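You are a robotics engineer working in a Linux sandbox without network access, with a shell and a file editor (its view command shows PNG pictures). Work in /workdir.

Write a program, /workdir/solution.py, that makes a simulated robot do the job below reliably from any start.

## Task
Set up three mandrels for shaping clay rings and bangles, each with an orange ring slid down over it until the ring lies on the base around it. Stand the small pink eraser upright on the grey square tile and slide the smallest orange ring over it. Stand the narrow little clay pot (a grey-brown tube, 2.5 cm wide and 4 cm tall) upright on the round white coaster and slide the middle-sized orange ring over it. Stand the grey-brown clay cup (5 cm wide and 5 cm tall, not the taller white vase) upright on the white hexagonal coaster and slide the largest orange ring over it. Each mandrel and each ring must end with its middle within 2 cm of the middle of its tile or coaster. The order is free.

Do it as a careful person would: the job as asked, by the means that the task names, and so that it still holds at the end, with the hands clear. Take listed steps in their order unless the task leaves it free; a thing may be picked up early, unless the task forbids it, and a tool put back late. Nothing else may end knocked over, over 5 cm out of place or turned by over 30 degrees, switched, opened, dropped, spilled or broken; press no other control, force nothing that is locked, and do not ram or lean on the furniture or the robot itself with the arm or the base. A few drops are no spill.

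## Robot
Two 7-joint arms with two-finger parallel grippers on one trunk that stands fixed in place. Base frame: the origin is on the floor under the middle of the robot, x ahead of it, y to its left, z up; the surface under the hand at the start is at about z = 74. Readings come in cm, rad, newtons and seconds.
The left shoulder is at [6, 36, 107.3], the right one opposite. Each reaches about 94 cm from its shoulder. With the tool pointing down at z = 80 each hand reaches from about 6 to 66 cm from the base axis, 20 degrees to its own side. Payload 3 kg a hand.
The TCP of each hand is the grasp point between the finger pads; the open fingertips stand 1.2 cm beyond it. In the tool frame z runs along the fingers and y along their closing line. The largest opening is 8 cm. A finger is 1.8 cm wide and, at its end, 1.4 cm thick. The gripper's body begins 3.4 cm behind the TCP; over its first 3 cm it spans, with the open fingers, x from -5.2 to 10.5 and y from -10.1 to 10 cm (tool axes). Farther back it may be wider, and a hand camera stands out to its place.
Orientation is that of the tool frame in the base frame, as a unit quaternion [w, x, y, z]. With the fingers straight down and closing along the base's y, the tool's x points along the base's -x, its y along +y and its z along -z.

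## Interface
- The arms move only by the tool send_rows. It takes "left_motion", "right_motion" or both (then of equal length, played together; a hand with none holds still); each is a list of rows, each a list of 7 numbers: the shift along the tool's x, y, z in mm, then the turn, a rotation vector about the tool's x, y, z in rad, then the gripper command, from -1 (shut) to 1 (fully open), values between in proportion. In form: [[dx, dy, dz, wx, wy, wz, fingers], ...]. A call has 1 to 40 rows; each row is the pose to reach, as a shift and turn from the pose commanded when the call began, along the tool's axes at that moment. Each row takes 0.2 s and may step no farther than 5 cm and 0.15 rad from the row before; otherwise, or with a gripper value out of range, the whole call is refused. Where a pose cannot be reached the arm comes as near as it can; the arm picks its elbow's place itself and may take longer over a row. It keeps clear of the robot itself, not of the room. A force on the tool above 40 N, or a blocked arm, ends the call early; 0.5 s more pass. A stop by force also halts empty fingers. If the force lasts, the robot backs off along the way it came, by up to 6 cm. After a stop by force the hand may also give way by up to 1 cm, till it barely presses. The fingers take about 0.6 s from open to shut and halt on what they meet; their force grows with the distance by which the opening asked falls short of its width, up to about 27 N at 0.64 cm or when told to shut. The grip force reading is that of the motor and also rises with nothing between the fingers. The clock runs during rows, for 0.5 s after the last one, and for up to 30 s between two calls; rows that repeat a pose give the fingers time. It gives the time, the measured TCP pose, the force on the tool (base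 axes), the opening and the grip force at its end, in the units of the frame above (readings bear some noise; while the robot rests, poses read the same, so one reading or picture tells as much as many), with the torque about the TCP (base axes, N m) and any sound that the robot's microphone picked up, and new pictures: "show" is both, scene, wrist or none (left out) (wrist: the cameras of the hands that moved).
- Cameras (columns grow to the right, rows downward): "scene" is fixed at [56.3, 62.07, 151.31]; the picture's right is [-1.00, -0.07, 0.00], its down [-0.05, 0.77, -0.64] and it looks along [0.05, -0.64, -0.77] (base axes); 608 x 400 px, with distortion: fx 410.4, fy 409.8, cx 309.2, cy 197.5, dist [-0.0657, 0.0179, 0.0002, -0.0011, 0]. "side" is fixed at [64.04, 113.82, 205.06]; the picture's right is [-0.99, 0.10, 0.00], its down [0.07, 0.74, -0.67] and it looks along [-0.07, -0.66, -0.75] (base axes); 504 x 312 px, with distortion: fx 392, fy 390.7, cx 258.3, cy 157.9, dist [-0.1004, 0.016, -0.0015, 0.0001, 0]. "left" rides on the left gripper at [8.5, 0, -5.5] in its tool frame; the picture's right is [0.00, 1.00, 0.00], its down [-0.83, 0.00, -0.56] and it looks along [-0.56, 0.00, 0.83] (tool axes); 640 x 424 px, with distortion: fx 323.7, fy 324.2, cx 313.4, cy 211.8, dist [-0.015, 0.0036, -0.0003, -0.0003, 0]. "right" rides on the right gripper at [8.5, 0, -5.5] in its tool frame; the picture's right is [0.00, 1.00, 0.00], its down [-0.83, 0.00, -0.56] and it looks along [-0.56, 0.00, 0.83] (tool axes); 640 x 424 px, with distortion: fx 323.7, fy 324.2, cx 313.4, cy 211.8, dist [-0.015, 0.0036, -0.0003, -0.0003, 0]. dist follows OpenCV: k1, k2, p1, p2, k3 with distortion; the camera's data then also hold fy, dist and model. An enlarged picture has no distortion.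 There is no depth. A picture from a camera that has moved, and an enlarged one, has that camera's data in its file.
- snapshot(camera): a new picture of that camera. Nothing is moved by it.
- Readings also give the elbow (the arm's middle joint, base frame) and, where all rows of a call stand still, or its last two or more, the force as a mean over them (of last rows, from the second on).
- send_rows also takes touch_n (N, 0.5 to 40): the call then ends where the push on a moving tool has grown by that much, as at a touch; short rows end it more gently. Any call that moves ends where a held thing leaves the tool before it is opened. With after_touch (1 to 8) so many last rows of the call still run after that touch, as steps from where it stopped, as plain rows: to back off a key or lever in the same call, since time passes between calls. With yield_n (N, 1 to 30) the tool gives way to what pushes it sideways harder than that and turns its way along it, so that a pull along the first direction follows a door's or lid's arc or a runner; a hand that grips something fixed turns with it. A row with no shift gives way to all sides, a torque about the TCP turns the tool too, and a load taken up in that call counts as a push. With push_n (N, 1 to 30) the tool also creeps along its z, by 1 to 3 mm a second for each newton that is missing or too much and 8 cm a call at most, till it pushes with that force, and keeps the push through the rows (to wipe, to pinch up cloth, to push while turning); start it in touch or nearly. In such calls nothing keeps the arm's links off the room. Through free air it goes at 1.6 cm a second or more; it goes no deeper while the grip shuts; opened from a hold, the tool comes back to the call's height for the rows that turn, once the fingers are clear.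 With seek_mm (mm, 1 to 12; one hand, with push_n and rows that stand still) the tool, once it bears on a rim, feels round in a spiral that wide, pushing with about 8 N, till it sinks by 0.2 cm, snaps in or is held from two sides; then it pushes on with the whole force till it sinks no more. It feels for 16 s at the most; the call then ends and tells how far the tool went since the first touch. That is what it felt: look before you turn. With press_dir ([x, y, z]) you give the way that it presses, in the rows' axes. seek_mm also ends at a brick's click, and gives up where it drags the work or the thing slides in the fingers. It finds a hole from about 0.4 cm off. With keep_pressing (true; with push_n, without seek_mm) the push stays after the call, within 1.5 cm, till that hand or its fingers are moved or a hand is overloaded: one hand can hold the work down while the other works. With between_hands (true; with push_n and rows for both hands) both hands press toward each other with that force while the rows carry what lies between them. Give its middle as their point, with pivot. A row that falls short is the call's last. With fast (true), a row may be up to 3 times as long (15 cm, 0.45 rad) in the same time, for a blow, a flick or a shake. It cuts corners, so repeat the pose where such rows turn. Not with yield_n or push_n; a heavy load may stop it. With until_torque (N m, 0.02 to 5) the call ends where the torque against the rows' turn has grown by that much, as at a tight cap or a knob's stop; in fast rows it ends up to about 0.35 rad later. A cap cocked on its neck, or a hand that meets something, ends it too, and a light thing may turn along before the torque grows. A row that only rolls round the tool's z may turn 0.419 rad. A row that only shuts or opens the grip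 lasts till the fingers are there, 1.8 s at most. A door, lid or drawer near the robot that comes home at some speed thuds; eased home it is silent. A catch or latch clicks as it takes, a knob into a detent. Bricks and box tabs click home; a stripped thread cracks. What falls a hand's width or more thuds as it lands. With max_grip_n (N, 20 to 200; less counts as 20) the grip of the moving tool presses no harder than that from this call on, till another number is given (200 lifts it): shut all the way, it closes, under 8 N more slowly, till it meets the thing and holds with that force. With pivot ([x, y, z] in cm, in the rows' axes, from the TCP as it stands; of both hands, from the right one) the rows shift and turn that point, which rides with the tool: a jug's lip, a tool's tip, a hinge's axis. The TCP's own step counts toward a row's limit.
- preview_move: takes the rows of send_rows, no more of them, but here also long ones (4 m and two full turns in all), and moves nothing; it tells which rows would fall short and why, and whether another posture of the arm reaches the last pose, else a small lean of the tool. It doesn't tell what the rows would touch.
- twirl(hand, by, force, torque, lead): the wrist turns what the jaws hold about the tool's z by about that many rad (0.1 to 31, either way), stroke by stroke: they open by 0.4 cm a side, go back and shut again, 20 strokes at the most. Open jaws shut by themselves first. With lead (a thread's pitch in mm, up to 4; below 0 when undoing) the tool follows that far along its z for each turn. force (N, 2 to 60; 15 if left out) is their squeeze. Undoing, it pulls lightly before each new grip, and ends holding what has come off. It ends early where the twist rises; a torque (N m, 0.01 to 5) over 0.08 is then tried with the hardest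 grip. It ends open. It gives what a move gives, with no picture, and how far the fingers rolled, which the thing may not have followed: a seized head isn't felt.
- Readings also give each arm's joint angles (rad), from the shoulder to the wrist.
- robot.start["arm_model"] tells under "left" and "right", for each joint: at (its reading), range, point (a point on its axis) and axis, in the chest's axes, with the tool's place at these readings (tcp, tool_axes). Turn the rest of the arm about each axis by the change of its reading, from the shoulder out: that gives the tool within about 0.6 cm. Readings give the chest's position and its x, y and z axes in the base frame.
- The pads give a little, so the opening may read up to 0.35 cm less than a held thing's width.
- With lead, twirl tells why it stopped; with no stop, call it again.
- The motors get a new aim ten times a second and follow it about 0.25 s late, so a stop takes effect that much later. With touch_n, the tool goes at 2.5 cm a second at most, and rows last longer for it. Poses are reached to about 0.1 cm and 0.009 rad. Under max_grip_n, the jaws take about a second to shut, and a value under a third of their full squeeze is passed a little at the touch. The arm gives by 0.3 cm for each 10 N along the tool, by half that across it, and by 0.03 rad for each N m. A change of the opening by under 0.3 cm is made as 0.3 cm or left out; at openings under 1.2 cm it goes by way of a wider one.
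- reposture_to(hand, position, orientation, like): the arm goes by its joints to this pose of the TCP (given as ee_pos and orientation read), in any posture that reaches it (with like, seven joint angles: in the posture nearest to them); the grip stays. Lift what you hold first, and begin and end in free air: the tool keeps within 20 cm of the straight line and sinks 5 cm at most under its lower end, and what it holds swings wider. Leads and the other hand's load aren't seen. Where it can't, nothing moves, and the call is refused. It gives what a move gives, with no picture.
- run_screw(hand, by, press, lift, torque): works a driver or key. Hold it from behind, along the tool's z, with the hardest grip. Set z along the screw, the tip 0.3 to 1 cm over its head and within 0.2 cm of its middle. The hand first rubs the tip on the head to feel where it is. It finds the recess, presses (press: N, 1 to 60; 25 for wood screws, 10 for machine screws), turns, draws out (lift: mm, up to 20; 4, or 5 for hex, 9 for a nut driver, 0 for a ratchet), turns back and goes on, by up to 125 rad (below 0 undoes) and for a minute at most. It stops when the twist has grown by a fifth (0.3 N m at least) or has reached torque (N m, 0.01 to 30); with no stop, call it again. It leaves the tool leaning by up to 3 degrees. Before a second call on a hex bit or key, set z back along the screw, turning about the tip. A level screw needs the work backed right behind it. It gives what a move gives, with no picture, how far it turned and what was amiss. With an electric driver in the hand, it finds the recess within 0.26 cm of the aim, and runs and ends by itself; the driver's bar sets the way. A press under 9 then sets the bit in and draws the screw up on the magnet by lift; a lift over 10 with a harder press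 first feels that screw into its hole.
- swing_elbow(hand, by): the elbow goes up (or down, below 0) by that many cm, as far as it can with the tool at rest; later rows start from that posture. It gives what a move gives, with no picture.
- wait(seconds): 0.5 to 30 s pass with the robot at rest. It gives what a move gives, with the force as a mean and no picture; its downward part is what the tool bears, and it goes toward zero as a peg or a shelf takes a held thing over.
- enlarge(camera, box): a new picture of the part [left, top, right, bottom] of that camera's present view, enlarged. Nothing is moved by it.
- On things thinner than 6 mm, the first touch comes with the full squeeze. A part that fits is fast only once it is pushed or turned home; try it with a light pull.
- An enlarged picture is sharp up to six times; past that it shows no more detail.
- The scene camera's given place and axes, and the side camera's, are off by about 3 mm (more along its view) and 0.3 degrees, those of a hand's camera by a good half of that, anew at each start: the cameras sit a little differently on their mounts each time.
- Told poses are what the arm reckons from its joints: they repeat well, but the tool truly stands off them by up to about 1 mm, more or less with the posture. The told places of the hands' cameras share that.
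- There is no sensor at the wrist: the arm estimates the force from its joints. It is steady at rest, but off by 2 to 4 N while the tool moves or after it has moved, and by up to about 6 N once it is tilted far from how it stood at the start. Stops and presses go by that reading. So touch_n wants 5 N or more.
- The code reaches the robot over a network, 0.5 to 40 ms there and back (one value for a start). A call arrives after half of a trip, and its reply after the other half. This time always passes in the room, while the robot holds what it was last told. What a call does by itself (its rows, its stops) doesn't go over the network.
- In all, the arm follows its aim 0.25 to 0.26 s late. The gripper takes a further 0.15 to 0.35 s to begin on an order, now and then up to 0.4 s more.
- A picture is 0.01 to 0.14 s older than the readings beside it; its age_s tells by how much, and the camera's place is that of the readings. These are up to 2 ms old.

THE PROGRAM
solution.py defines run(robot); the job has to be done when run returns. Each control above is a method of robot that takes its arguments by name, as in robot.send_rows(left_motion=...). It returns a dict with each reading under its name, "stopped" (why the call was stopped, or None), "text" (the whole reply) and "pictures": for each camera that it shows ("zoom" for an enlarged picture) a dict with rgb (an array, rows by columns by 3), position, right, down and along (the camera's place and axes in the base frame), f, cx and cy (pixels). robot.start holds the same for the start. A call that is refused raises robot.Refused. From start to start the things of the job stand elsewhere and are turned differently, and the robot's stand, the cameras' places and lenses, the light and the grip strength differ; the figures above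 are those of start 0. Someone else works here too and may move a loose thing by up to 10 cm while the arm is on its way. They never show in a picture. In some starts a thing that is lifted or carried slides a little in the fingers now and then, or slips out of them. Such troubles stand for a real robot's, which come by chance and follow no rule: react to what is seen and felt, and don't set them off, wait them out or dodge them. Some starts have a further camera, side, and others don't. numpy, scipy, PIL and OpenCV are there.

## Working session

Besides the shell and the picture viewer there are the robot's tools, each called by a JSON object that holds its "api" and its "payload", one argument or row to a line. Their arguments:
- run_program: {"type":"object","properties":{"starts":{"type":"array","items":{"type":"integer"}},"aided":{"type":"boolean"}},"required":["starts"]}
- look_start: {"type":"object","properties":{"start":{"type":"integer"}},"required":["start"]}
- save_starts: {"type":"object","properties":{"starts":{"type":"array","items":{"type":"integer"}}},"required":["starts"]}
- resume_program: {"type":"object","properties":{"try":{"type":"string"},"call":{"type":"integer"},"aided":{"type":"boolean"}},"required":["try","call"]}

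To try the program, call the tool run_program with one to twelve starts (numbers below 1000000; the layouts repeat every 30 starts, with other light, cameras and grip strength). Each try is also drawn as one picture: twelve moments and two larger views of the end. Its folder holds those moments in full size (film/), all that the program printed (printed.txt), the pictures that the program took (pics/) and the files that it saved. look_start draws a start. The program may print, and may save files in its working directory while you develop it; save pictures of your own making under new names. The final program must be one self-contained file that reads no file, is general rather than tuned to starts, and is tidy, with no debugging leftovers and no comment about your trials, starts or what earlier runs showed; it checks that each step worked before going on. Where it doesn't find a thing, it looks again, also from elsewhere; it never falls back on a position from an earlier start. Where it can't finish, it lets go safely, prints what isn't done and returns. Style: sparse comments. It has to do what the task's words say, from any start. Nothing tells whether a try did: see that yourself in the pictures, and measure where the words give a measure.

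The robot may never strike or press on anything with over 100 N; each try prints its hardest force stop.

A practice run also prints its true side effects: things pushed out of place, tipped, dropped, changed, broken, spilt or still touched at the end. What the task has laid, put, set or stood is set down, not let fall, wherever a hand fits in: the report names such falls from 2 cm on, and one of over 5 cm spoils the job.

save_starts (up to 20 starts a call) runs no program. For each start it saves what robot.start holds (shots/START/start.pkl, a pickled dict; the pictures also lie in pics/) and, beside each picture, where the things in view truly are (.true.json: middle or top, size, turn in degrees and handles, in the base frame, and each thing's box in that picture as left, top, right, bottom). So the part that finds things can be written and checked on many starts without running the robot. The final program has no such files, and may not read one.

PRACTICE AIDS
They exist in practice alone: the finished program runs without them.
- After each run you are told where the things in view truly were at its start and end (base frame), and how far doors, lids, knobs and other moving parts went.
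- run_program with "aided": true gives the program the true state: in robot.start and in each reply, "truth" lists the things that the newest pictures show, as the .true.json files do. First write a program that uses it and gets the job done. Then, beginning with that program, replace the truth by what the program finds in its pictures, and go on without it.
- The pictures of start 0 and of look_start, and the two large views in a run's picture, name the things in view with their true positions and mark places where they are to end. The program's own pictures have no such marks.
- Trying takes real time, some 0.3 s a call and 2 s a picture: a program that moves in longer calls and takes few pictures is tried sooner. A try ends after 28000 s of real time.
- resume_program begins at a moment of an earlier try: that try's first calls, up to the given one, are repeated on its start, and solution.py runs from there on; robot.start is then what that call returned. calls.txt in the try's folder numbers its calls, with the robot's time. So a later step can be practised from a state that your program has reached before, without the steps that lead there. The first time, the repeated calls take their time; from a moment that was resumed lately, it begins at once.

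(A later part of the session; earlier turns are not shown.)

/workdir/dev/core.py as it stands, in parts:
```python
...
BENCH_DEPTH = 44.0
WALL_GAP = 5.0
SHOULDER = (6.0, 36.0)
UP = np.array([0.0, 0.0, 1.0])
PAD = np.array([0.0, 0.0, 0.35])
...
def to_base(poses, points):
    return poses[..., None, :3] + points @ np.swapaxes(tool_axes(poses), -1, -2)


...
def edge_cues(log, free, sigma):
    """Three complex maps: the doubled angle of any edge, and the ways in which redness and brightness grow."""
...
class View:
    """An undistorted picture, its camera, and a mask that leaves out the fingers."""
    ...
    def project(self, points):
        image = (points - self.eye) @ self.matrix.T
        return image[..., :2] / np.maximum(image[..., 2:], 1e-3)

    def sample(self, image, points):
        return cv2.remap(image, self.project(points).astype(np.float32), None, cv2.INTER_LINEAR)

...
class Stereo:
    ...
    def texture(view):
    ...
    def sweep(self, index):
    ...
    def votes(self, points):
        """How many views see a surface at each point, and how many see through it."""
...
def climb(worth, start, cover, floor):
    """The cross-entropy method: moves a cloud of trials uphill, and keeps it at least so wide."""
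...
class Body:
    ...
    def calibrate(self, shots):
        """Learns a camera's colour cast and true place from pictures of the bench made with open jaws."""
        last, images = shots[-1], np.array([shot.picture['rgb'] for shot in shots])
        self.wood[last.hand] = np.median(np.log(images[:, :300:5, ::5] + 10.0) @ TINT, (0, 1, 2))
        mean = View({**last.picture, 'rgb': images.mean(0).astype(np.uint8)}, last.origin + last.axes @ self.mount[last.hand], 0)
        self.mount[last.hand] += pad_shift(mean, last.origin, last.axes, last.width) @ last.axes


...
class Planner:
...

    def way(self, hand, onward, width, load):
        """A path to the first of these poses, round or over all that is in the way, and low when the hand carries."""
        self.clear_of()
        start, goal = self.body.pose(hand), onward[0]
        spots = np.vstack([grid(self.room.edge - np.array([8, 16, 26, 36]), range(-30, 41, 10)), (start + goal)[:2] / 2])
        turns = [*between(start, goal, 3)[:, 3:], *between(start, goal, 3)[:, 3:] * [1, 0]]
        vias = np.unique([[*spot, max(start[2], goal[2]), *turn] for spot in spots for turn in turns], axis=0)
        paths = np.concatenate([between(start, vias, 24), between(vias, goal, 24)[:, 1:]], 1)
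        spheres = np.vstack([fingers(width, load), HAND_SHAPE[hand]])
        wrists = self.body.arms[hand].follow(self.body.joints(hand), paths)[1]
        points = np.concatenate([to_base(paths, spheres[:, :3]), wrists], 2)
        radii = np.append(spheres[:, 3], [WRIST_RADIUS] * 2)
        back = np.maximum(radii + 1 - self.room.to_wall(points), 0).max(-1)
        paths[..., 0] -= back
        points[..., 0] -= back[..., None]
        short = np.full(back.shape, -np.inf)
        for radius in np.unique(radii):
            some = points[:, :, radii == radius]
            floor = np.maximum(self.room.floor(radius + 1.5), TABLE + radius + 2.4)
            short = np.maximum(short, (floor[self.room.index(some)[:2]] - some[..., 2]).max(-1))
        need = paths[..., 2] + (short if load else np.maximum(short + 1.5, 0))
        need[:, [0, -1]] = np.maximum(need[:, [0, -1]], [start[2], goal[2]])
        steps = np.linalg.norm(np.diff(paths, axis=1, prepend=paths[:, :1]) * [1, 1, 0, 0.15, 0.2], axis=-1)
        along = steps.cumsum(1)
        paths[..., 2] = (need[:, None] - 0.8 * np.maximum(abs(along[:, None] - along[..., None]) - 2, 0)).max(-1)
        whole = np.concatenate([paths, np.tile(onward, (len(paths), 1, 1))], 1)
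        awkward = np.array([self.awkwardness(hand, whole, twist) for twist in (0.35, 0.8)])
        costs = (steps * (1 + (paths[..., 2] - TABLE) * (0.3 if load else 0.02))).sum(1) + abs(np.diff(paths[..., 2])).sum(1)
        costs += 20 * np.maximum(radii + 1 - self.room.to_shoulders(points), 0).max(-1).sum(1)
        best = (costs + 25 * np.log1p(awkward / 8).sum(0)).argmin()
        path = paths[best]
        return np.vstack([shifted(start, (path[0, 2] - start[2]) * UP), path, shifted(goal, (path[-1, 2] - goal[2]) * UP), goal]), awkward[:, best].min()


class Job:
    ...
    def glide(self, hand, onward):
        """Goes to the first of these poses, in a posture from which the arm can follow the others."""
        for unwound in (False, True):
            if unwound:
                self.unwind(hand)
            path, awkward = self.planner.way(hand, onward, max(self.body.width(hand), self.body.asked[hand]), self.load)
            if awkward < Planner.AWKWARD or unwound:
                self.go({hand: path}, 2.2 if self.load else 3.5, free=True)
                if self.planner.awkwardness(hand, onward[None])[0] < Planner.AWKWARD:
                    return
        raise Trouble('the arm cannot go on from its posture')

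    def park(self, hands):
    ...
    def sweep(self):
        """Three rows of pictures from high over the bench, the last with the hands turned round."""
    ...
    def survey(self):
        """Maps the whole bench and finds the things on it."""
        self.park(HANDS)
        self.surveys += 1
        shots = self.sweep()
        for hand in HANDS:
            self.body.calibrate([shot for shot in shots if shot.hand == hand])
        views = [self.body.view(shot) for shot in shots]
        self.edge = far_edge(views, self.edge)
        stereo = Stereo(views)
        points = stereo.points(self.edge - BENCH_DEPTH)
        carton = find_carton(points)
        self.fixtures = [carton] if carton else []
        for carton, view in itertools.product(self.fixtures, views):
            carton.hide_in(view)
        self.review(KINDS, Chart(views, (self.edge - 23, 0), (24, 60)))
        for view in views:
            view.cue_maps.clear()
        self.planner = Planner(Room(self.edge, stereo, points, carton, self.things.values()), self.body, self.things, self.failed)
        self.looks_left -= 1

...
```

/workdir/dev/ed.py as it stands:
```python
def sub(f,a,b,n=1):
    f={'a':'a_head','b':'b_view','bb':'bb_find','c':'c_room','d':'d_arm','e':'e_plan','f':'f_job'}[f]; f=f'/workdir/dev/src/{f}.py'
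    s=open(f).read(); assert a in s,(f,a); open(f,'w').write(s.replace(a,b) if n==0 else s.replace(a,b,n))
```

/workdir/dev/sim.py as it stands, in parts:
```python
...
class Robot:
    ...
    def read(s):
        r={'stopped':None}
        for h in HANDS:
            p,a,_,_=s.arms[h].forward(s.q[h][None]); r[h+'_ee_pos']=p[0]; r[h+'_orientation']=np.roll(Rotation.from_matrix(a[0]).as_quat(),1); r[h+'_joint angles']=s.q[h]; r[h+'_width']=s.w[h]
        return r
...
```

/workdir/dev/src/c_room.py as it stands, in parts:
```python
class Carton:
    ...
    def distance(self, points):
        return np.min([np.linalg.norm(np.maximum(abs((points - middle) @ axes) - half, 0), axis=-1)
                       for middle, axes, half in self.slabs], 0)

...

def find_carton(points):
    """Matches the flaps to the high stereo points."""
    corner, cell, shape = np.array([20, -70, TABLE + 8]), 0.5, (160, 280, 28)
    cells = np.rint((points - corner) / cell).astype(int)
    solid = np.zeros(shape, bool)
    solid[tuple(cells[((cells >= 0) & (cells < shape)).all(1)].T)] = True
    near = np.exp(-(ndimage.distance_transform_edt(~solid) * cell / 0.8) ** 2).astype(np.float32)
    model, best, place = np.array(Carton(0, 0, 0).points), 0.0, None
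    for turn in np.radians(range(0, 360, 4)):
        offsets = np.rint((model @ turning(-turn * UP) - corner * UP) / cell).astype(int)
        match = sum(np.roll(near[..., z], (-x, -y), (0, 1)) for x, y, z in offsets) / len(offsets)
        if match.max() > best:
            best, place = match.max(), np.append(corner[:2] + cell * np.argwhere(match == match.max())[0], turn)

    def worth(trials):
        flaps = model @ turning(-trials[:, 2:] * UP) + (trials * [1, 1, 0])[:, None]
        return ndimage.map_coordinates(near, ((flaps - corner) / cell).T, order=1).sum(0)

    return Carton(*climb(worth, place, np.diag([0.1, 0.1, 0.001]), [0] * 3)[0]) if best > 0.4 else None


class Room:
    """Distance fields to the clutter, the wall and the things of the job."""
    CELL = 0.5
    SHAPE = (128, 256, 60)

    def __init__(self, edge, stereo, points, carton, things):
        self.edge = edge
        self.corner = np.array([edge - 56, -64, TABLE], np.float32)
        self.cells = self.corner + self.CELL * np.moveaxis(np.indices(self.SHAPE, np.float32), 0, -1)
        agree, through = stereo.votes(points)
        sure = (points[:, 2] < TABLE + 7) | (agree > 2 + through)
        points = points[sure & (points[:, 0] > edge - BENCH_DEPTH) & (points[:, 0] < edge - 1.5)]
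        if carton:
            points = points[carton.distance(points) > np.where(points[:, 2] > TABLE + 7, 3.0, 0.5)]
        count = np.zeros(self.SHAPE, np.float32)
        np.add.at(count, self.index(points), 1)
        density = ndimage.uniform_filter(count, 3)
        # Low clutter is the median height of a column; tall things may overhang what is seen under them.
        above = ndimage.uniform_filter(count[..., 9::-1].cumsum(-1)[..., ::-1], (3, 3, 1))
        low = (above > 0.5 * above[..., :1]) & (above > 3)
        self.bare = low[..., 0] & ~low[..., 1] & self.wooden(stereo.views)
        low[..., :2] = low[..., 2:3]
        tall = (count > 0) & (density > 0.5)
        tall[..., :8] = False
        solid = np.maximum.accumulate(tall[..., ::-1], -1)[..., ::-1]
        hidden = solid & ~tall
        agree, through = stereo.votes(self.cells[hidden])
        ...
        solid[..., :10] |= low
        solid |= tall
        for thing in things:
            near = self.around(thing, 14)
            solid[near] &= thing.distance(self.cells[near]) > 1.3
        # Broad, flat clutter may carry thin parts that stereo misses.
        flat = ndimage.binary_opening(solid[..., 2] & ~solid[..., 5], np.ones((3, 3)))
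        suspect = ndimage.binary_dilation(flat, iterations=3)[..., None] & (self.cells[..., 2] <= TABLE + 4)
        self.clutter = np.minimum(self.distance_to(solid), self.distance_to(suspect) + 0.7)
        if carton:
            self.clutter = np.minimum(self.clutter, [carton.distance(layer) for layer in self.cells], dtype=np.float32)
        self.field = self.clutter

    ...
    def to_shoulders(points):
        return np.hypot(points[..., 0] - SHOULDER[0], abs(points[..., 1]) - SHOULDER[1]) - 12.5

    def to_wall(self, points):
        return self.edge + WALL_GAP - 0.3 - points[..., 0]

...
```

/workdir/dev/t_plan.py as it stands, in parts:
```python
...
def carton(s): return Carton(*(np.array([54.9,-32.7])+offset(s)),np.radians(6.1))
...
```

```bash
cd /workdir; cat dev/src/b_view.py dev/src/bb_find.py
```

```text
def edge_cues(log, free, sigma):
    """Three complex maps: the doubled angle of any edge, and the ways in which redness and brightness grow."""
    log = cv2.GaussianBlur(log, (0, 0), sigma)
    slope = (cv2.Sobel(log, -1, 1, 0) + 1j * cv2.Sobel(log, -1, 0, 1)) * np.float32(np.hypot(sigma, 1) / 8)
    light, red, blue = slope.mean(-1), slope[..., 0] - slope[..., 1], slope[..., 2] - slope[..., 1]
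    strength = np.sqrt(abs(light) ** 2 + abs(red) ** 2 + abs(blue) ** 2) + 1e-6
    faint = 0.06 / np.sqrt(sigma, dtype=np.float32)
    cues = [(light ** 2 + red ** 2 + blue ** 2) / (strength * (strength + faint)), red / (abs(red) + 0.04), light / (abs(light) + faint)]
    return (np.array(cues) * free).astype(np.complex64)[..., None].view(np.float32)


class View:
    """An undistorted picture, its camera, and a mask that leaves out the fingers."""
    FULL = 30000

    def __init__(self, picture, eye, wood):
        self.lens = np.array([[picture['f'], 0, picture['cx']],
                              [0, picture.get('fy', picture['f']), picture['cy']], [0, 0, 1]])
        self.rgb = cv2.undistort(picture['rgb'], self.lens, np.array(picture.get('dist', [0.0] * 5)))
        self.eye, self.wood = eye, wood
        self.matrix = self.lens @ np.array([picture['right'], picture['down'], picture['along']])
        self.free = np.pad(np.ones(np.subtract(self.rgb.shape[:2], 6), np.uint8), 3)
        self.log = np.log(self.rgb.astype(np.float32) + 10)
        self.cue_maps, self.screens = {}, []

    def project(self, points):
        image = (points - self.eye) @ self.matrix.T
        return image[..., :2] / np.maximum(image[..., 2:], 1e-3)

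    def sample(self, image, points):
        return cv2.remap(image, self.project(points).astype(np.float32), None, cv2.INTER_LINEAR)

    def cues(self, point, blur):
        """Edge cues at a scale of about so many cm at this point, as parts of FULL."""
        pixels = blur * self.lens[0, 0] / ((point - self.eye) @ self.matrix[2])
        sigma = 2 ** np.clip(np.rint(np.log2(pixels)), 0, 3)
        if sigma not in self.cue_maps:
            self.cue_maps[sigma] = (edge_cues(self.log, self.free, sigma) * self.FULL).astype(np.int16)
        return self.cue_maps[sigma]

    def plane(self, z):
        """Homography from (x, y) at this height to the picture."""
        return np.column_stack([self.matrix[:, :2], self.matrix @ (z * UP - self.eye)])

    def hide(self, points):
        cv2.fillConvexPoly(self.free, cv2.convexHull(self.project(points).astype(np.int32)), 0)

    def hide_fingers(self, origin, axes, width):
        sections = ((1.4, -0.15, 1.6), (-0.7, -0.15, 1.7), (-2.3, 0.7, 2.9), (-3.6, 0.7, 2.9))
        for side, pair in itertools.product((-1, 1), zip(sections, sections[1:])):
            corners = [[x, side * (width / 2 + y), z] for z, *span in pair for y in span for x in (-1.15, 1.15)]
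            self.hide(origin + np.array(corners) @ axes.T)
        return self

    def from_above(self, image, z, corner, shape, cell):
        """An image of this view laid out on a level plane, rows along x and columns along y."""
        cells = np.array([[0, cell, corner[0]], [cell, 0, corner[1]], [0, 0, 1]])
        return cv2.warpPerspective(image, self.plane(z) @ cells, (int(shape[1]), int(shape[0])),
                                   flags=cv2.INTER_LINEAR | cv2.WARP_INVERSE_MAP)


def far_edge(views, rough=None):
    """The x of the bench's far edge: roughly where wood gives way to grey wall, or the sharpest line near a rough value."""
    corner, shape, cell = (45.0, -40.0), (325, 450), 0.2
    total, seen = 0.0, 12.0
    for view in views:
        slope = ndimage.gaussian_filter(view.from_above(view.log, TABLE, corner, shape, cell), (1, 7, 0), (1, 0, 0))[:, ::6]
        free = ndimage.binary_erosion(view.from_above(view.free, TABLE, corner, shape, cell), iterations=5)[:, ::6]
        if rough is None:
            strength = np.clip(slope[..., 2] - slope[..., 0], -0.015, 0.015)
        else:
            strength = np.tanh(20 * np.linalg.norm(slope - ndimage.median_filter(slope, (11, 1, 1)), axis=-1))
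        total, seen = total + (strength * free).sum(1), seen + free.sum(1)
    places = corner[0] + cell * np.arange(1, shape[0] + 1)
    return places[np.argmax(total / seen * (rough is None or abs(places - rough + 1.5) < 4))]


class Stereo:
    """Heights of the surfaces in overlapping views, by a sweep of level planes at half size."""
    HALF = np.array([[0.5, 0, -0.25], [0, 0.5, -0.25], [0, 0, 1]])

    def __init__(self, views):
        self.views = views
        self.textures = [self.texture(view) for view in views]
        self.heights = [self.sweep(index) for index in range(len(views))]

    @staticmethod
    def texture(view):
        image = cv2.GaussianBlur(cv2.resize(view.log, None, fx=0.5, fy=0.5, interpolation=cv2.INTER_AREA), (0, 0), 0.6)
        free = cv2.erode(view.free, np.ones((3, 3)))[::2, ::2].astype(np.float32)

        def around(values):
            return cv2.GaussianBlur(values * free, (0, 0), 2.5) / (cv2.GaussianBlur(free, (0, 0), 2.5) + 1e-3)

        detail = image.mean(-1) - around(image.mean(-1))
        warmth = image[..., 0] - image[..., 2]
        return np.dstack([detail * free / np.sqrt(around(detail ** 2) + 0.012 ** 2), warmth - np.median(warmth), free])

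    def sweep(self, index):
        view, own = self.views[index], self.textures[index]
        over = view.eye[2] - TABLE
        levels = view.eye[2] - 1 / np.linspace(1 / (over + 1), 1 / (over - 20), 90)
        near = np.argsort([np.linalg.norm(other.eye - view.eye) for other in self.views])[1:6]
        costs = []
        for z in levels:
            back = np.linalg.inv(self.HALF @ view.plane(z))
            best = second = np.full(own.shape[:2], 0.75, np.float32)
            for other in near:
                warped = cv2.warpPerspective(self.textures[other], self.HALF @ self.views[other].plane(z) @ back,
                                             own.shape[1::-1], flags=cv2.INTER_LINEAR | cv2.WARP_INVERSE_MAP)
                error = cv2.absdiff(warped, own)
                cost = np.minimum(error[..., 0], 1.5) * 0.8 + np.minimum(error[..., 1] * 1.5, 0.4)
                cost = cv2.blur(np.where(warped[..., 2] * own[..., 2] > 0.99, cost, np.float32(0.75)), (5, 5))
                best, second = np.minimum(best, cost), np.minimum(second, np.maximum(best, cost))
            costs.append((best + second) / 2)
        costs = np.stack(costs, -1)
        choice = self.smoothed(costs).argmin(-1)
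        matched = (np.take_along_axis(costs, choice[..., None], -1)[..., 0] < 0.62) & (own[..., 2] > 0)
        heights = levels[choice]
        bias = np.median(heights[matched & (abs(heights - TABLE) < 0.95)]) - TABLE
        return np.where(matched, heights - bias * ((view.eye[2] - heights) / over) ** 2, np.nan)

    @staticmethod
    def smoothed(costs, step=0.08, jump=1.2):
        """Semi-global matching along the four picture directions."""
        total = np.zeros_like(costs)
        for axis, way in itertools.product((0, 1), (1, -1)):
            run = np.zeros_like(np.moveaxis(costs, axis, 0)[0])
            for line, sums in zip(np.moveaxis(costs, axis, 0)[::way], np.moveaxis(total, axis, 0)[::way]):
                run -= run.min(-1, keepdims=True)
                best = np.minimum(run, jump)
                best[:, 1:] = np.minimum(best[:, 1:], run[:, :-1] + step)
                best[:, :-1] = np.minimum(best[:, :-1], run[:, 1:] + step)
                run = line + best
                sums += run
        return total

    def votes(self, points):
        """How many views see a surface at each point, and how many see through it."""
        agree = through = 0
        for view, heights in zip(self.views, self.heights):
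            column, row = np.clip(np.rint(view.project(points) / 2 - 0.25), 0, np.subtract(heights.shape[::-1], 1)).astype(int).T
            above = points[:, 2] - heights[row, column]
            agree, through = agree + (abs(above) < 0.7), through + (above > 1.5)
        return agree, through

    def points(self, front):
        found = []
        for view, heights in zip(self.views, self.heights):
            row, column = np.nonzero(np.isfinite(heights))
            rays = np.column_stack([column * 2 + 0.5, row * 2 + 0.5, np.ones(len(row))]) @ np.linalg.inv(view.matrix).T
            points = view.eye + rays * ((heights[row, column] - view.eye[2]) / rays[:, 2])[:, None]
            points = points[view.eye[0] + rays[:, 0] * (TABLE - view.eye[2]) / rays[:, 2] > front]
            agree, through = self.votes(points)
            found.append(points[(agree > 2) & (through < 0.7 * agree) | (agree == 2) & (through == 0) & (points[:, 2] > TABLE + 10)])
        return np.vstack(found)


ANY, RED, LIGHT = range(3)
BLURS = (0.16, 0.08, 0.04)


def climb(worth, start, cover, floor):
    """The cross-entropy method: moves a cloud of trials uphill, and keeps it at least so wide."""
    random = np.random.default_rng(0)
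    for _ in range(3):
        trials = random.multivariate_normal(start, cover, 300)
        best = trials[np.argsort(worth(trials))[-20:]]
        start, cover = best.mean(0), 2 * np.cov(best.T)
    return start, cover + np.diag(np.square(floor))


def edge_points(corners, project, cue, count, sign=1):
    """Evenly spread points on the outline of some corners, with the weights for a cue that grows or falls inward."""
    hull = cv2.convexHull(project(corners).astype(np.float32), returnPoints=False)[:, 0]
    loop = corners[np.append(hull, hull[0])]
    steps = np.diff(project(loop) @ [1, 1j])
    along = np.append(0, abs(steps).cumsum())
    marks = (np.arange(count) + 0.5) * along[-1] / count
    outward = -1j * np.exp(1j * np.angle(steps[np.searchsorted(along, marks) - 1]))
    weights = outward ** 2 if cue == ANY else -sign * outward
    points = np.column_stack([np.interp(marks, along, values) for values in loop.T])
    return points, np.column_stack([weights.real, weights.imag]), cue


def edges(thing, eye, project, cue):
    """The outline of a thing, and its mouth or its bright rim."""
    kind = thing.kind
    yield edge_points(np.vstack([thing.circle(*step) for step in kind.profile]), project, cue, 48)
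    if thing.name in BASES:
        yield edge_points(thing.circle(kind.radius + 0.04, 0.52), project, LIGHT, 48)
    elif kind.bore and unit(eye - thing.centre - thing.axis * kind.height / 2) @ thing.axis > 0.15:
        yield edge_points(thing.circle(kind.bore, kind.height), project, ANY if thing.name in RINGS else LIGHT, 32, -1)


class Outline:
    """The edges that a thing should show in a view, less what is out of the picture or hidden."""

    def __init__(self, thing, view, others):
        self.thing, self.view = thing, view
        self.screens = [other for other in others + view.screens
                        if other.name not in (thing.name, *BASES) and other.distance(thing.centre) < 16]
        self.edges = list(edges(thing, view.eye, view.project, RED if thing.name in RINGS else ANY))
        self.parts, self.count = [], 0
        for points, weights, cue in self.edges:
            shown = self.shown(points)
            if shown.any():
                self.parts.append((points[shown] - thing.centre, weights[shown], cue))
                self.count += shown.sum()

    def shown(self, points):
        shown = self.view.sample(self.view.free, points[None])[0] > 0
        rays = points[:, None] + unit(self.view.eye - points)[:, None] * np.geomspace(0.3, 16, 70)[:, None]
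        for screen in self.screens:
            shown &= screen.distance(rays).min(1) > 0.1
        return shown

    def match(self, centres, turns, blur):
        """Summed edge evidence for the thing moved to each centre and turned by each matrix."""
        cues = self.view.cues(self.thing.centre, blur)
        return sum((self.view.sample(cues[cue], centres[:, None] + points @ np.swapaxes(turns, 1, 2)) * weights).sum((1, 2))
                   for points, weights, cue in self.parts) / View.FULL

    def tints(self):
        inward = 0.7 if self.thing.name in MANDRELS else 1 - 0.2 / self.thing.kind.radius
        points = self.thing.centre + inward * (self.edges[0][0] - self.thing.centre)
        return self.view.sample(self.view.log, points[None])[0][self.shown(points)] @ TINT - self.view.wood


def outlines(thing, views, others):
    ahead = [view for view in views if unit(thing.centre - view.eye) @ view.matrix[2] > 0.6]
    return [outline for outline in (Outline(thing, view, others) for view in ahead) if outline.count >= 10]


def fit(guess, views, others, spread, hinge, stiffness):
    """Moves and turns a thing to where its outlines match best, from a coarse scale to a fine one."""
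    thing, move, cover = guess, np.zeros(4), np.diag(np.square(spread))

    def worth(trials):
        centres, turns = guess.centre + trials[:, :3], turning((trials[:, 3:] - move[3]) * hinge)
        match = sum(outline.match(centres, turns, blur) for outline in seen)
        return match / sum(outline.count for outline in seen) - trials ** 2 @ stiffness

    for blur in BLURS:
        seen = outlines(thing, views, others)
        if seen:
            move, cover = climb(worth, move, cover, np.minimum(spread, [blur / 2] * 3 + [blur / 4]))
            thing = Thing(guess.name, guess.centre + move[:3], turning(move[3] * hinge) @ guess.axes)
    return thing


def likeness(thing, views, others):
    """How well edges and colour match in the views that show most of it; about 1 where the thing truly is."""
    seen = outlines(thing, views, others)
    if not seen:
        return 0.0
    counts = np.array([outline.count for outline in seen])
    matches = np.array([outline.match(thing.centre[None], np.eye(3)[None], BLURS[-1])[0] for outline in seen])
    better = np.nonzero(matches >= np.median(matches))[0]
    tints = np.vstack([seen[index].tints() for index in better])
    miss = np.linalg.norm(np.median(tints, 0) - thing.kind.tint) if len(tints) else 0.2
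    return matches[better].sum() / (counts[better].sum() + 3) / thing.kind.contrast - 3 * max(miss - 0.07, 0)


def lip_evidence(thing, views):
    """A little for a lying pot or cup if the crease under its lip shows at the right end, much against it at the wrong one."""
    if thing.upright or thing.kind.tint != CLAY:
        return 0.0
    depths, total = np.arange(0, 1.15, 0.05), 0.0
    for view, (sign, levels) in itertools.product(views, ((1, thing.kind.height - depths), (-1, depths))):
        loops = np.array([thing.circle(thing.kind.radius - 0.1, level, 48) for level in levels])
        facing = unit(loops[0] - loops[0].mean(0)) @ unit(view.eye - thing.centre) > 0.6
        facing &= view.sample(view.free, loops).all(0)
        if facing.any():
            light = view.sample(view.log, loops[:, facing]).mean((1, 2))
            banks = np.minimum(np.maximum.accumulate(light), np.maximum.accumulate(light[::-1])[::-1])
            total += sign * min((banks - light).max(), 0.15) / len(views)
    return min(total, 5 * total) - 0.05


class Chart:
    """Edge cues of several views laid over each other on level planes, to propose where things are."""
    CELL = 0.15

    def __init__(self, views, middle, reach):
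        self.views, self.corner, self.shape = views, np.subtract(middle[:2], reach), np.full(2, 2) * reach // self.CELL
        self.planes = {}

    def plane(self, z):
        if z not in self.planes:
            cues, seen = 0.0, np.float32(0.5)
            for view in self.views:
                log, free = (view.from_above(image, z, self.corner, self.shape, self.CELL) for image in (view.log, view.free))
                free = cv2.erode(free, np.ones((5, 5)))
                cues, seen = cues + edge_cues(log, free, 1.0), seen + free
            self.planes[z] = (cues / (np.linalg.norm(cues, axis=-1) + 0.1 * seen)[..., None]).astype(np.float16)
        return self.planes[z]

    def match(self, thing):
        cues = self.plane(round(thing.centre[2] + thing.upright * (thing.kind.height / 2 - 0.2 * (not thing.kind.bore) * thing.kind.height), 1))
        total, count = 0.0, 0
        for points, weights, cue in edges(thing, 300 * UP, lambda points: points[:, 1::-1], RED if thing.kind.tint[0] > 0.15 else ANY):
            kernels = np.zeros((2, 71, 71), np.float32)
            np.add.at(kernels, (slice(None), *np.rint(points[:, :2].T / self.CELL + 35).astype(int)), weights.T)
            for part, kernel in enumerate(kernels):
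                total = total + cv2.filter2D(cues[cue][..., part].astype(np.float32), -1, kernel, borderType=cv2.BORDER_CONSTANT)
            count += len(points)
        return total / count

    def proposals(self, shapes):
        """The likeliest places for any of these things, which are given at the origin."""
        matches = np.array([self.match(thing) for thing in shapes], np.float32)
        best = matches.max(0)
        peaks = np.argwhere((best == ndimage.maximum_filter(best, 11)) & (best > 0.3))
        for x, y in sorted(peaks, key=lambda peak: -best[tuple(peak)])[:8]:
            thing = shapes[matches[:, x, y].argmax()]
            yield replace(thing, centre=thing.centre + np.append(self.corner + self.CELL * np.array([x, y]), 0))


def floor_at(spot, others):
    tops = [base.top for base in others if base.name in BASES and np.linalg.norm(base.centre[:2] - spot[:2]) < 3.3]
    return max(tops, default=TABLE)


def rested(thing, others):
    floor = TABLE if thing.name in BASES else floor_at(thing.centre, others)
    return replace(thing, centre=thing.centre + (floor - thing.foot) * UP)


def guesses(name, chart, others):
    """A few places where a thing may stand, and then a few where it may lie."""
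    corners = KINDS[name].corners
    groups = [[standing(name, (0, 0), TABLE, turn) for turn in (np.arange(0, 2 * np.pi / corners, 0.13) if corners else [0])]]
    if name not in BASES:
        raised = TABLE + KINDS['tile'].height
        groups.append([standing(name, (0, 0), raised)])
        groups.extend([lying(name, (0, 0), floor, turn) for turn in np.radians(range(0, 180, 12))] for floor in (TABLE, raised))
    for shapes in groups:
        found = sorted((rested(thing, others) for thing in chart.proposals(shapes)), key=lambda thing: -likeness(thing, chart.views, others))
        if shapes[0].upright:
            yield from found[:3]
        else:
            yield from (replace(thing, axes=turning(turn * UP) @ thing.axes) for thing in found[:5] for turn in np.pi / 2 * np.arange(4))


def find(name, chart, others, known=None):
    """The best match for a thing if it is good enough. Less is asked at the place where it is known to be."""
    excluding = (Carton.name, *(BASES if name in BASES else RINGS if name in RINGS else RINGS + MANDRELS))
    rivals, views = [other for other in others if other.name in excluding], chart.views
    found, best = None, 0.0
    for guess in itertools.chain([known] * bool(known), guesses(name, chart, others)):
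        if best > 0.9 and found.upright and not guess.upright:
            break
        hold, bar, start = (0.35, 0.33, 0.15) if guess is known else (0.03, 0.75, -0.1 * (not guess.upright))
        turn = 0.06 * (guess.kind.corners > 0 or not guess.upright)
        thing = fit(rested(guess, others), views, others, [0.3, 0.3, 0.1, turn], UP, (hold, hold, 1, 3 * hold))
        if not thing.upright and len(views) > 1 and likeness(thing, views, others) > 0.5:
            thing = fit(thing, views, others, [0.2, 0.2, 0.2, 0.15], unit(np.cross(UP, thing.axis)), (hold, hold, 0.1, 0.5))
        worth = likeness(thing, views, others) + lip_evidence(thing, views)
        confirmed = guess is known or len(outlines(thing, views, others)) >= min(len(views), 2)
        if confirmed and worth > max(bar, best - start) and all(other.distance(thing.centre) > thing.kind.radius / 2 for other in rivals):
            found, best = rested(thing, others), worth + start
    return found


def measure_load(load, gripped, view, others, origin, axes):
    """The load in the tool frame, which may have slid down or turned in the fingers since it was gripped."""
    thing = fit(gripped.carried(origin, axes), [view], others, [0.25, 0.25, 0.4, 0.08], axes[:, 1], (0.7, 0.7, 0.1, 1.5))
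    bar = likeness(load.carried(origin, axes), [view], others) + (0.03 if load.name in RINGS else 0.2)
    return thing.relative(origin, axes) if likeness(thing, [view], others) > max(bar, 0.35) else load


def pad_shift(view, origin, axes, width):
    """How far a hand camera sits from its told place, by the dark finger pads in its view."""
    pads = [origin + grid((-0.95, 0.82), side * (width / 2 + np.array([0, 0.92])), (-0.42, 1.08)) @ axes.T for side in (-1, 1)]
    parts = [edge_points(corners, view.project, LIGHT, 60, -1) for corners in pads]
    shift, cover = np.zeros(3), 0.04 * np.eye(3)
    for blur in BLURS:
        cue = view.cues(origin, blur)[LIGHT]
        shift, cover = climb(lambda trials: sum((view.sample(cue, points - trials[:, None]) * weights).sum((1, 2))
                                                for points, weights, _ in parts), shift, cover, [blur / 2] * 3)
    return shift
```

```bash
cd /workdir; for d in runs/035_start*; do stat -c '%n %w -> %y' $d/log.txt | sed 's/\.[0-9]* +0000//g'; done
```

```text
runs/035_start570/log.txt 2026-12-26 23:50:51 -> 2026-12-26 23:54:18
runs/035_start571/log.txt 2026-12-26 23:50:55 -> 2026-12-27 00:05:05
runs/035_start572/log.txt 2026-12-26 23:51:56 -> 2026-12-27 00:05:00
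runs/035_start573/log.txt 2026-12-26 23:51:53 -> 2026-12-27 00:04:55
runs/035_start574/log.txt 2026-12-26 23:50:00 -> 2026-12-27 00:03:16
runs/035_start575/log.txt 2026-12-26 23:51:55 -> 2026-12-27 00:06:20
runs/035_start576/log.txt 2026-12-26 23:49:59 -> 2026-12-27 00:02:41
runs/035_start577/log.txt 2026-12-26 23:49:59 -> 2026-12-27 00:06:33
runs/035_start578/log.txt 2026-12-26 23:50:57 -> 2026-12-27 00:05:10
runs/035_start579/log.txt 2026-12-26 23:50:58 -> 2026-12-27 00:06:36
runs/035_start580/log.txt 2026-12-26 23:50:00 -> 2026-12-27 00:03:15
runs/035_start581/log.txt 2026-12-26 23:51:57 -> 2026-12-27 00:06:46
```

```bash
cd /workdir; cp -r dev/src /tmp/src_before_mem; cp dev/core.py dev/cache/core_old.py; grep -n "\.log\b" dev/src/*.py | cut -c1-170; grep -n "cells" dev/src/*.py | cut -c1-170; grep -n "cues(\|FULL\|cue_maps" dev/src/*.py | cut -c1-170; python3 - <<'E'
import cv2,numpy as np
print(cv2.__version__, cv2.distanceTransform(np.ones((20,30),np.uint8),cv2.DIST_L2,0).max(), cv2.getNumThreads())
a=np.random.randint(0,255,(424,640,3),np.uint8); T=np.log(np.arange(256,dtype=np.float32)+10)
import time; t=time.time()
for _ in range(100): b=cv2.LUT(a,T)
print(b.dtype,(time.time()-t)*10,'ms')
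E
```

```text
dev/src/b_view.py:23:        self.log = np.log(self.rgb.astype(np.float32) + 10)
dev/src/b_view.py:38:            self.cue_maps[sigma] = (edge_cues(self.log, self.free, sigma) * self.FULL).astype(np.int16)
dev/src/b_view.py:67:        slope = ndimage.gaussian_filter(view.from_above(view.log, TABLE, corner, shape, cell), (1, 7, 0), (1, 0, 0))[:, ::6]
dev/src/b_view.py:89:        image = cv2.GaussianBlur(cv2.resize(view.log, None, fx=0.5, fy=0.5, interpolation=cv2.INTER_AREA), (0, 0), 0.6)
dev/src/bb_find.py:69:        return self.view.sample(self.view.log, points[None])[0][self.shown(points)] @ TINT - self.view.wood
dev/src/bb_find.py:117:            light = view.sample(view.log, loops[:, facing]).mean((1, 2))
dev/src/bb_find.py:135:                log, free = (view.from_above(image, z, self.corner, self.shape, self.CELL) for image in (view.log, view.free))
dev/src/c_room.py:99:            log, free = (view.from_above(image, TABLE, self.corner, self.SHAPE, self.CELL) for image in (view.log, view.free))
dev/src/d_arm.py:208:        self.wood[last.hand] = np.median(np.log(images[:, :300:5, ::5] + 10.0) @ TINT, (0, 1, 2))
dev/src/b_view.py:57:        cells = np.array([[0, cell, corner[0]], [cell, 0, corner[1]], [0, 0, 1]])
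dev/src/b_view.py:58:        return cv2.warpPerspective(image, self.plane(z) @ cells, (int(shape[1]), int(shape[0])),
dev/src/c_room.py:32:    cells = np.rint((points - corner) / cell).astype(int)
dev/src/c_room.py:34:    solid[tuple(cells[((cells >= 0) & (cells < shape)).all(1)].T)] = True
dev/src/c_room.py:58:        self.cells = self.corner + self.CELL * np.moveaxis(np.indices(self.SHAPE, np.float32), 0, -1)
dev/src/c_room.py:76:        agree, through = stereo.votes(self.cells[hidden])
dev/src/c_room.py:84:            solid[near] &= thing.distance(self.cells[near]) > 1.3
dev/src/c_room.py:87:        suspect = ndimage.binary_dilation(flat, iterations=3)[..., None] & (self.cells[..., 2] <= TABLE + 4)
dev/src/c_room.py:90:            self.clutter = np.minimum(self.clutter, [carton.distance(layer) for layer in self.cells], dtype=np.float32)
dev/src/c_room.py:104:        cells = np.rint((points - self.corner) / self.CELL).astype(np.int32)
dev/src/c_room.py:105:        return tuple(np.clip(cells[..., axis], 0, size - 1) for axis, size in enumerate(self.SHAPE))
dev/src/c_room.py:107:    def around(self, thing, cells):
dev/src/c_room.py:108:        return tuple(slice(max(middle - cells, 0), middle + cells) for middle in self.index(thing.centre))
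dev/src/c_room.py:115:            self.field[near] = np.minimum(self.field[near], thing.distance(self.cells[near]) + lenience)
dev/src/c_room.py:121:        cells = np.moveaxis((points - self.corner) / self.CELL, -1, 0)
dev/src/c_room.py:122:        return np.minimum(ndimage.map_coordinates(self.field, cells, order=1, mode='nearest'), self.to_wall(points))
dev/src/e_plan.py:206:        spots = self.room.cells[:, :, 2]
dev/src/b_view.py:1:def edge_cues(log, free, sigma):
dev/src/b_view.py:14:    FULL = 30000
dev/src/b_view.py:24:        self.cue_maps, self.screens = {}, []
dev/src/b_view.py:33:    def cues(self, point, blur):
dev/src/b_view.py:34:        """Edge cues at a scale of about so many cm at this point, as parts of FULL."""
dev/src/b_view.py:37:        if sigma not in self.cue_maps:
dev/src/b_view.py:38:            self.cue_maps[sigma] = (edge_cues(self.log, self.free, sigma) * self.FULL).astype(np.int16)
dev/src/b_view.py:39:        return self.cue_maps[sigma]
dev/src/bb_find.py:62:        cues = self.view.cues(self.thing.centre, blur)
dev/src/bb_find.py:64:                   for points, weights, cue in self.parts) / View.FULL
dev/src/bb_find.py:137:                cues, seen = cues + edge_cues(log, free, 1.0), seen + free
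dev/src/bb_find.py:221:        cue = view.cues(origin, blur)[LIGHT]
dev/src/f_job.py:106:            view.cue_maps.clear()
4.12.0 1.8446743e+19 2
float32 0.21255254745483398 ms
```

```bash
cd /workdir; python3 - <<'E'
import sys; sys.path.insert(0,'dev')
from ed import sub
sub('b','''    FULL = 30000
''','''    LOGS = np.log(np.arange(256, dtype=np.float32) + 10)
''')
sub('b','''        self.log = np.log(self.rgb.astype(np.float32) + 10)
        self.cue_maps, self.screens = {}, []
''','''        self.cue_maps, self.screens = {}, []

    @property
    def log(self):
        return cv2.LUT(self.rgb, self.LOGS)
''')
sub('b','''        return cv2.remap(image, self.project(points).astype(np.float32), None, cv2.INTER_LINEAR)

    def cues(self, point, blur):
        """Edge cues at a scale of about so many cm at this point, as parts of FULL."""
        pixels = blur * self.lens[0, 0] / ((point - self.eye) @ self.matrix[2])
        sigma = 2 ** np.clip(np.rint(np.log2(pixels)), 0, 3)
        if sigma not in self.cue_maps:
            self.cue_maps[sigma] = (edge_cues(self.log, self.free, sigma) * self.FULL).astype(np.int16)
        return self.cue_maps[sigma]
''','''        return cv2.remap(image, self.project(points).astype(np.float32), None, cv2.INTER_LINEAR, borderMode=cv2.BORDER_REPLICATE)

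    def evidence(self, parts, middle, blur):
        """For each trial, the weighted edge cues at its points, at a scale of about so many cm at the middle."""
        pixels = blur * self.lens[0, 0] / ((middle - self.eye) @ self.matrix[2])
        sigma = 2 ** np.clip(np.rint(np.log2(pixels)), 0, 3)
        if sigma not in self.cue_maps:
            self.cue_maps[sigma] = np.rint(128 + 127 * edge_cues(self.log, self.free, sigma)).astype(np.uint8)
        return sum(np.tensordot(self.sample(self.cue_maps[sigma][cue], points) - 128.0, weights) for points, weights, cue in parts) / 127
''')
sub('b','''        self.textures = [self.texture(view) for view in views]
        self.heights = [self.sweep(index) for index in range(len(views))]
''','''        textures = {view: self.texture(view) for view in views}
        self.heights = [self.sweep(view, textures) for view in views]
''')
sub('b','''    def sweep(self, index):
        view, own = self.views[index], self.textures[index]
        over = view.eye[2] - TABLE
''','''    def sweep(self, view, textures):
        own, over = textures[view], view.eye[2] - TABLE
''')
sub('b','''        near = np.argsort([np.linalg.norm(other.eye - view.eye) for other in self.views])[1:6]
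        costs = []
        for z in levels:
''','''        near = sorted(self.views, key=lambda other: np.linalg.norm(other.eye - view.eye))[1:6]
        costs = np.empty(own.shape[:2] + levels.shape, np.float32)
        for index, z in enumerate(levels):
''')
sub('b','''cv2.warpPerspective(self.textures[other], self.HALF @ self.views[other].plane(z) @ back,''','''cv2.warpPerspective(textures[other], self.HALF @ other.plane(z) @ back,''')
sub('b','''            costs.append((best + second) / 2)
        costs = np.stack(costs, -1)
''','''            costs[..., index] = (best + second) / 2
''')
sub('b','''/ over) ** 2, np.nan)
''','''/ over) ** 2, np.nan).astype(np.float32)
''')
sub('b','''        return np.vstack(found)
''','''        return np.vstack(found, dtype=np.float32)
''')
sub('bb','''        cues = self.view.cues(self.thing.centre, blur)
        return sum((self.view.sample(cues[cue], centres[:, None] + points @ np.swapaxes(turns, 1, 2)) * weights).sum((1, 2))
                   for points, weights, cue in self.parts) / View.FULL
''','''        parts = [(centres[:, None] + points @ np.swapaxes(turns, 1, 2), weights, cue) for points, weights, cue in self.parts]
        return self.view.evidence(parts, self.thing.centre, blur)
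''')
sub('bb','''        cue = view.cues(origin, blur)[LIGHT]
        shift, cover = climb(lambda trials: sum((view.sample(cue, points - trials[:, None]) * weights).sum((1, 2))
                                                for points, weights, _ in parts), shift, cover, [blur / 2] * 3)
''','''        shift, cover = climb(lambda trials: view.evidence([(points - trials[:, None], *rest) for points, *rest in parts], origin, blur),
                             shift, cover, [blur / 2] * 3)
''')
sub('bb','''        self.planes = {}

    def plane(self, z):
        if z not in self.planes:
''','''        self.level, self.cues = None, None

    def plane(self, z):
        if z != self.level:
''')
sub('bb','''            self.planes[z] = (cues / (np.linalg.norm(cues, axis=-1) + 0.1 * seen)[..., None]).astype(np.float16)
        return self.planes[z]
''','''            self.level, self.cues = z, cues / (np.linalg.norm(cues, axis=-1) + 0.1 * seen)[..., None]
        return self.cues
''')
sub('bb','cues[cue][..., part].astype(np.float32)','cues[cue, ..., part]')
sub('c','''def find_carton(points):''','''def distances(solid):
    """How far each cell of a three-dimensional grid lies from the nearest solid one."""
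    layers = np.moveaxis(~solid, -1, 0).astype(np.uint8, order='C')
    level = np.array([np.minimum(cv2.distanceTransform(layer, cv2.DIST_L2, cv2.DIST_MASK_PRECISE), 200) ** 2 for layer in layers])
    heights = np.arange(len(layers), dtype=np.float32)[:, None, None]
    return CELL * np.stack([np.sqrt((level + (heights - height) ** 2).min(0)) for height in heights], -1)


def find_carton(points):''')
sub('c','''    corner, cell, shape = np.array([20, -70, TABLE + 8]), 0.5, (160, 280, 28)
    cells = np.rint((points - corner) / cell).astype(int)
''','''    corner, shape = np.array([20, -70, TABLE + 8]), (160, 280, 28)
    cells = np.rint((points[points[:, 2] > TABLE + 7] - corner) / CELL).astype(int)
''')
sub('c','np.exp(-(ndimage.distance_transform_edt(~solid) * cell / 0.8) ** 2).astype(np.float32)','np.exp(-(distances(solid) / 0.8) ** 2)')
sub('c','- corner * UP) / cell)','- corner * UP) / CELL)')
sub('c','corner[:2] + cell *','corner[:2] + CELL *')
sub('c','((flaps - corner) / cell)','((flaps - corner) / CELL)')
sub('c','''    CELL = 0.5
    SHAPE''','''    SHAPE''')
sub('c','''        self.cells = self.corner + self.CELL * np.moveaxis(np.indices(self.SHAPE, np.float32), 0, -1)
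        agree, through = stereo.votes(points)
        sure = (points[:, 2] < TABLE + 7) | (agree > 2 + through)
''','''        sure = points[:, 2] < TABLE + 7
        agree, through = stereo.votes(points[~sure])
        sure[~sure] = agree > 2 + through
''')
sub('c','stereo.votes(self.cells[hidden])','stereo.votes(self.corner + CELL * np.argwhere(hidden))')
sub('c','thing.distance(self.cells[near]) > 1.3','thing.distance(self.places(near)) > 1.3')
sub('c','(self.cells[..., 2] <= TABLE + 4)','(CELL * np.arange(self.SHAPE[2]) <= 4)')
sub('c','np.minimum(self.distance_to(solid), self.distance_to(suspect) + 0.7)','np.minimum(distances(solid), distances(suspect) + 0.7)')
sub('c','''        if carton:
            self.clutter = np.minimum(self.clutter, [carton.distance(layer) for layer in self.cells], dtype=np.float32)
        self.field = self.clutter

    def distance_to(self, solid):
        return ndimage.distance_transform_edt(~solid, self.CELL).astype(np.float32) if solid.any() else np.full(solid.shape, 99, np.float32)
''','''        for level in range(self.SHAPE[2] if carton else 0):
            layer = np.s_[:, :, level:level + 1]
            self.clutter[layer] = np.minimum(self.clutter[layer], carton.distance(self.places(layer)))
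        self.field = self.clutter

    def places(self, block):
        return self.corner + CELL * np.stack(np.meshgrid(*[np.arange(size)[part] for size, part in zip(self.SHAPE, block)], indexing='ij'), -1)
''')
sub('c','thing.distance(self.cells[near]) + lenience','thing.distance(self.places(near)) + lenience')
s=open('dev/src/c_room.py').read().replace('self.CELL','CELL'); open('dev/src/c_room.py','w').write(s)
sub('a','''WALL_GAP = 5.0
''','''WALL_GAP = 5.0
CELL = 0.5
''')
sub('e','''        spots = self.room.cells[:, :, 2]
        space = np.minimum(self.room.field[:, :, 2], self.room.distance_to(~self.room.bare) + 1.5)
''','''        spots = self.room.places(np.s_[:, :, :1])[:, :, 0]
        space = np.minimum(self.room.field[:, :, 2], distances(~self.room.bare[..., None])[..., 0] + 1.5)
''')
sub('e','''        points = np.concatenate([to_base(paths, spheres[:, :3]), wrists], 2)
        radii = np.append(spheres[:, 3], [WRIST_RADIUS] * 2)
        back = np.maximum(radii + 1 - self.room.to_wall(points), 0).max(-1)
        paths[..., 0] -= back
        points[..., 0] -= back[..., None]
        short = np.full(back.shape, -np.inf)
        for radius in np.unique(radii):
            some = points[:, :, radii == radius]
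            floor = np.maximum(self.room.floor(radius + 1.5), TABLE + radius + 2.4)
            short = np.maximum(short, (floor[self.room.index(some)[:2]] - some[..., 2]).max(-1))
''','''        back, short, cramped = self.intrusions(paths, spheres, wrists)
        paths[..., 0] -= back
''')
sub('e','''        costs += 20 * np.maximum(radii + 1 - self.room.to_shoulders(points), 0).max(-1).sum(1)
        best = (costs + 25 * np.log1p(awkward / 8).sum(0)).argmin()
''','''        best = (costs + 20 * cramped.sum(1) + 25 * np.log1p(awkward / 8).sum(0)).argmin()
''')
sub('e','''    def way(self, hand, onward, width, load):''','''    def intrusions(self, paths, spheres, wrists):
        """For each pose, by how much hand or wrist is too near the wall, too low, and too near a shoulder."""
        radii = np.append(spheres[:, 3], [WRIST_RADIUS] * 2)
        sizes, size = np.unique(radii, return_inverse=True)
        floors = np.array([np.maximum(self.room.floor(radius + 1.5), TABLE + radius + 2.4) for radius in sizes])
        found = []
        for path, wrist in zip(paths, wrists):
            points = np.concatenate([to_base(path, spheres[:, :3]), wrist], 1)
            back = np.maximum(radii + 1 - self.room.to_wall(points), 0).max(-1)
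            points[..., 0] -= back[:, None]
            short = (floors[(size, *self.room.index(points)[:2])] - points[..., 2]).max(-1)
            found.append([back, short, np.maximum(radii + 1 - self.room.to_shoulders(points), 0).max(-1)])
        return np.swapaxes(found, 0, 1)

    def way(self, hand, onward, width, load):''')
sub('f','''        shots = self.sweep()
        for hand in HANDS:
            self.body.calibrate([shot for shot in shots if shot.hand == hand])
        views = [self.body.view(shot) for shot in shots]
''','''        views = self.sweep()
''')
sub('f','''free=True)
        return shots
''','''free=True)
        for hand in HANDS:
            self.body.calibrate([shot for shot in shots if shot.hand == hand])
        return [self.body.view(shot) for shot in shots]
''')
E
sed -i 's/^print(len(ch.planes).*/print(sum(c.nbytes for v in V for c in v.cue_maps.values())>>20,rss(),[(t.name,t.centre) for t in T[1:]])/' dev/t_mem2.py
python3 dev/t_mem2.py runs/035_start571
```

```text
start 91
log 106
658175 float32 201
41 242 [('large', array([63.91, 26.82, 75.  ])), ('middle', array([65.92, 17.91, 75.  ])), ('small', array([65.96,  9.97, 75.  ])), ('cup', array([ 31.18, -11.1 ,  76.5 ])), ('pot', array([37.47,  8.98, 75.97])), ('eraser', array([ 44.66, -17.78,  75.2 ])), ('hex', array([63.06,  0.11, 74.35])), ('round', array([53.06,  0.56, 74.35])), ('tile', array([57.52, -8.92, 74.35]))]
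180
220 242 39.724595069885254
127 View.__init__ 
200 Stereo.__init__ 
200 Stereo.points 
201 find_carton 
201 Carton.hide_in 
242 find 
181 Room.__init__ agree, through = stereo.votes(points[~sure])
181 Room.__init__ sure[~sure] = agree > 2 + through
181 Room.__init__ points = points[sure & (points[:, 0] > edge - BENCH_DEPTH) & (points[:, 0] < edge - 1.5)]
220 Room.__init__ points = points[carton.distance(points) > np.where(points[:, 2] > TABLE + 7, 3.0, 0.5)]
220 Room.__init__ np.add.at(count, self.index(points), 1)
220 Room.__init__ density = ndimage.uniform_filter(count, 3)
220 Room.__init__ above = ndimage.uniform_filter(count[..., 9::-1].cumsum(-1)[..., ::-1], (3, 3, 1))
220 Room.__init__ self.bare = low[..., 0] & ~low[..., 1] & self.wooden(stereo.views)
220 Room.__init__ tall = (count > 0) & (density > 0.5)
220 Room.__init__ solid = np.maximum.accumulate(tall[..., ::-1], -1)[..., ::-1]
220 Room.__init__ agree, through = stereo.votes(self.corner + CELL * np.argwhere(hidden))
220 Room.__init__ solid = ndimage.binary_opening(solid, np.ones((2, 2, 2)))
220 Room.__init__ solid[near] &= thing.distance(self.places(near)) > 1.3
220 Room.__init__ suspect = ndimage.binary_dilation(flat, iterations=3)[..., None] & (CELL * np.arange(self.SHAPE[2]) <= 4)
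220 Room.__init__ self.clutter = np.minimum(distances(solid), distances(suspect) + 0.7)
220 Room.__init__ self.clutter[layer] = np.minimum(self.clutter[layer], carton.distance(self.places(layer)))
```

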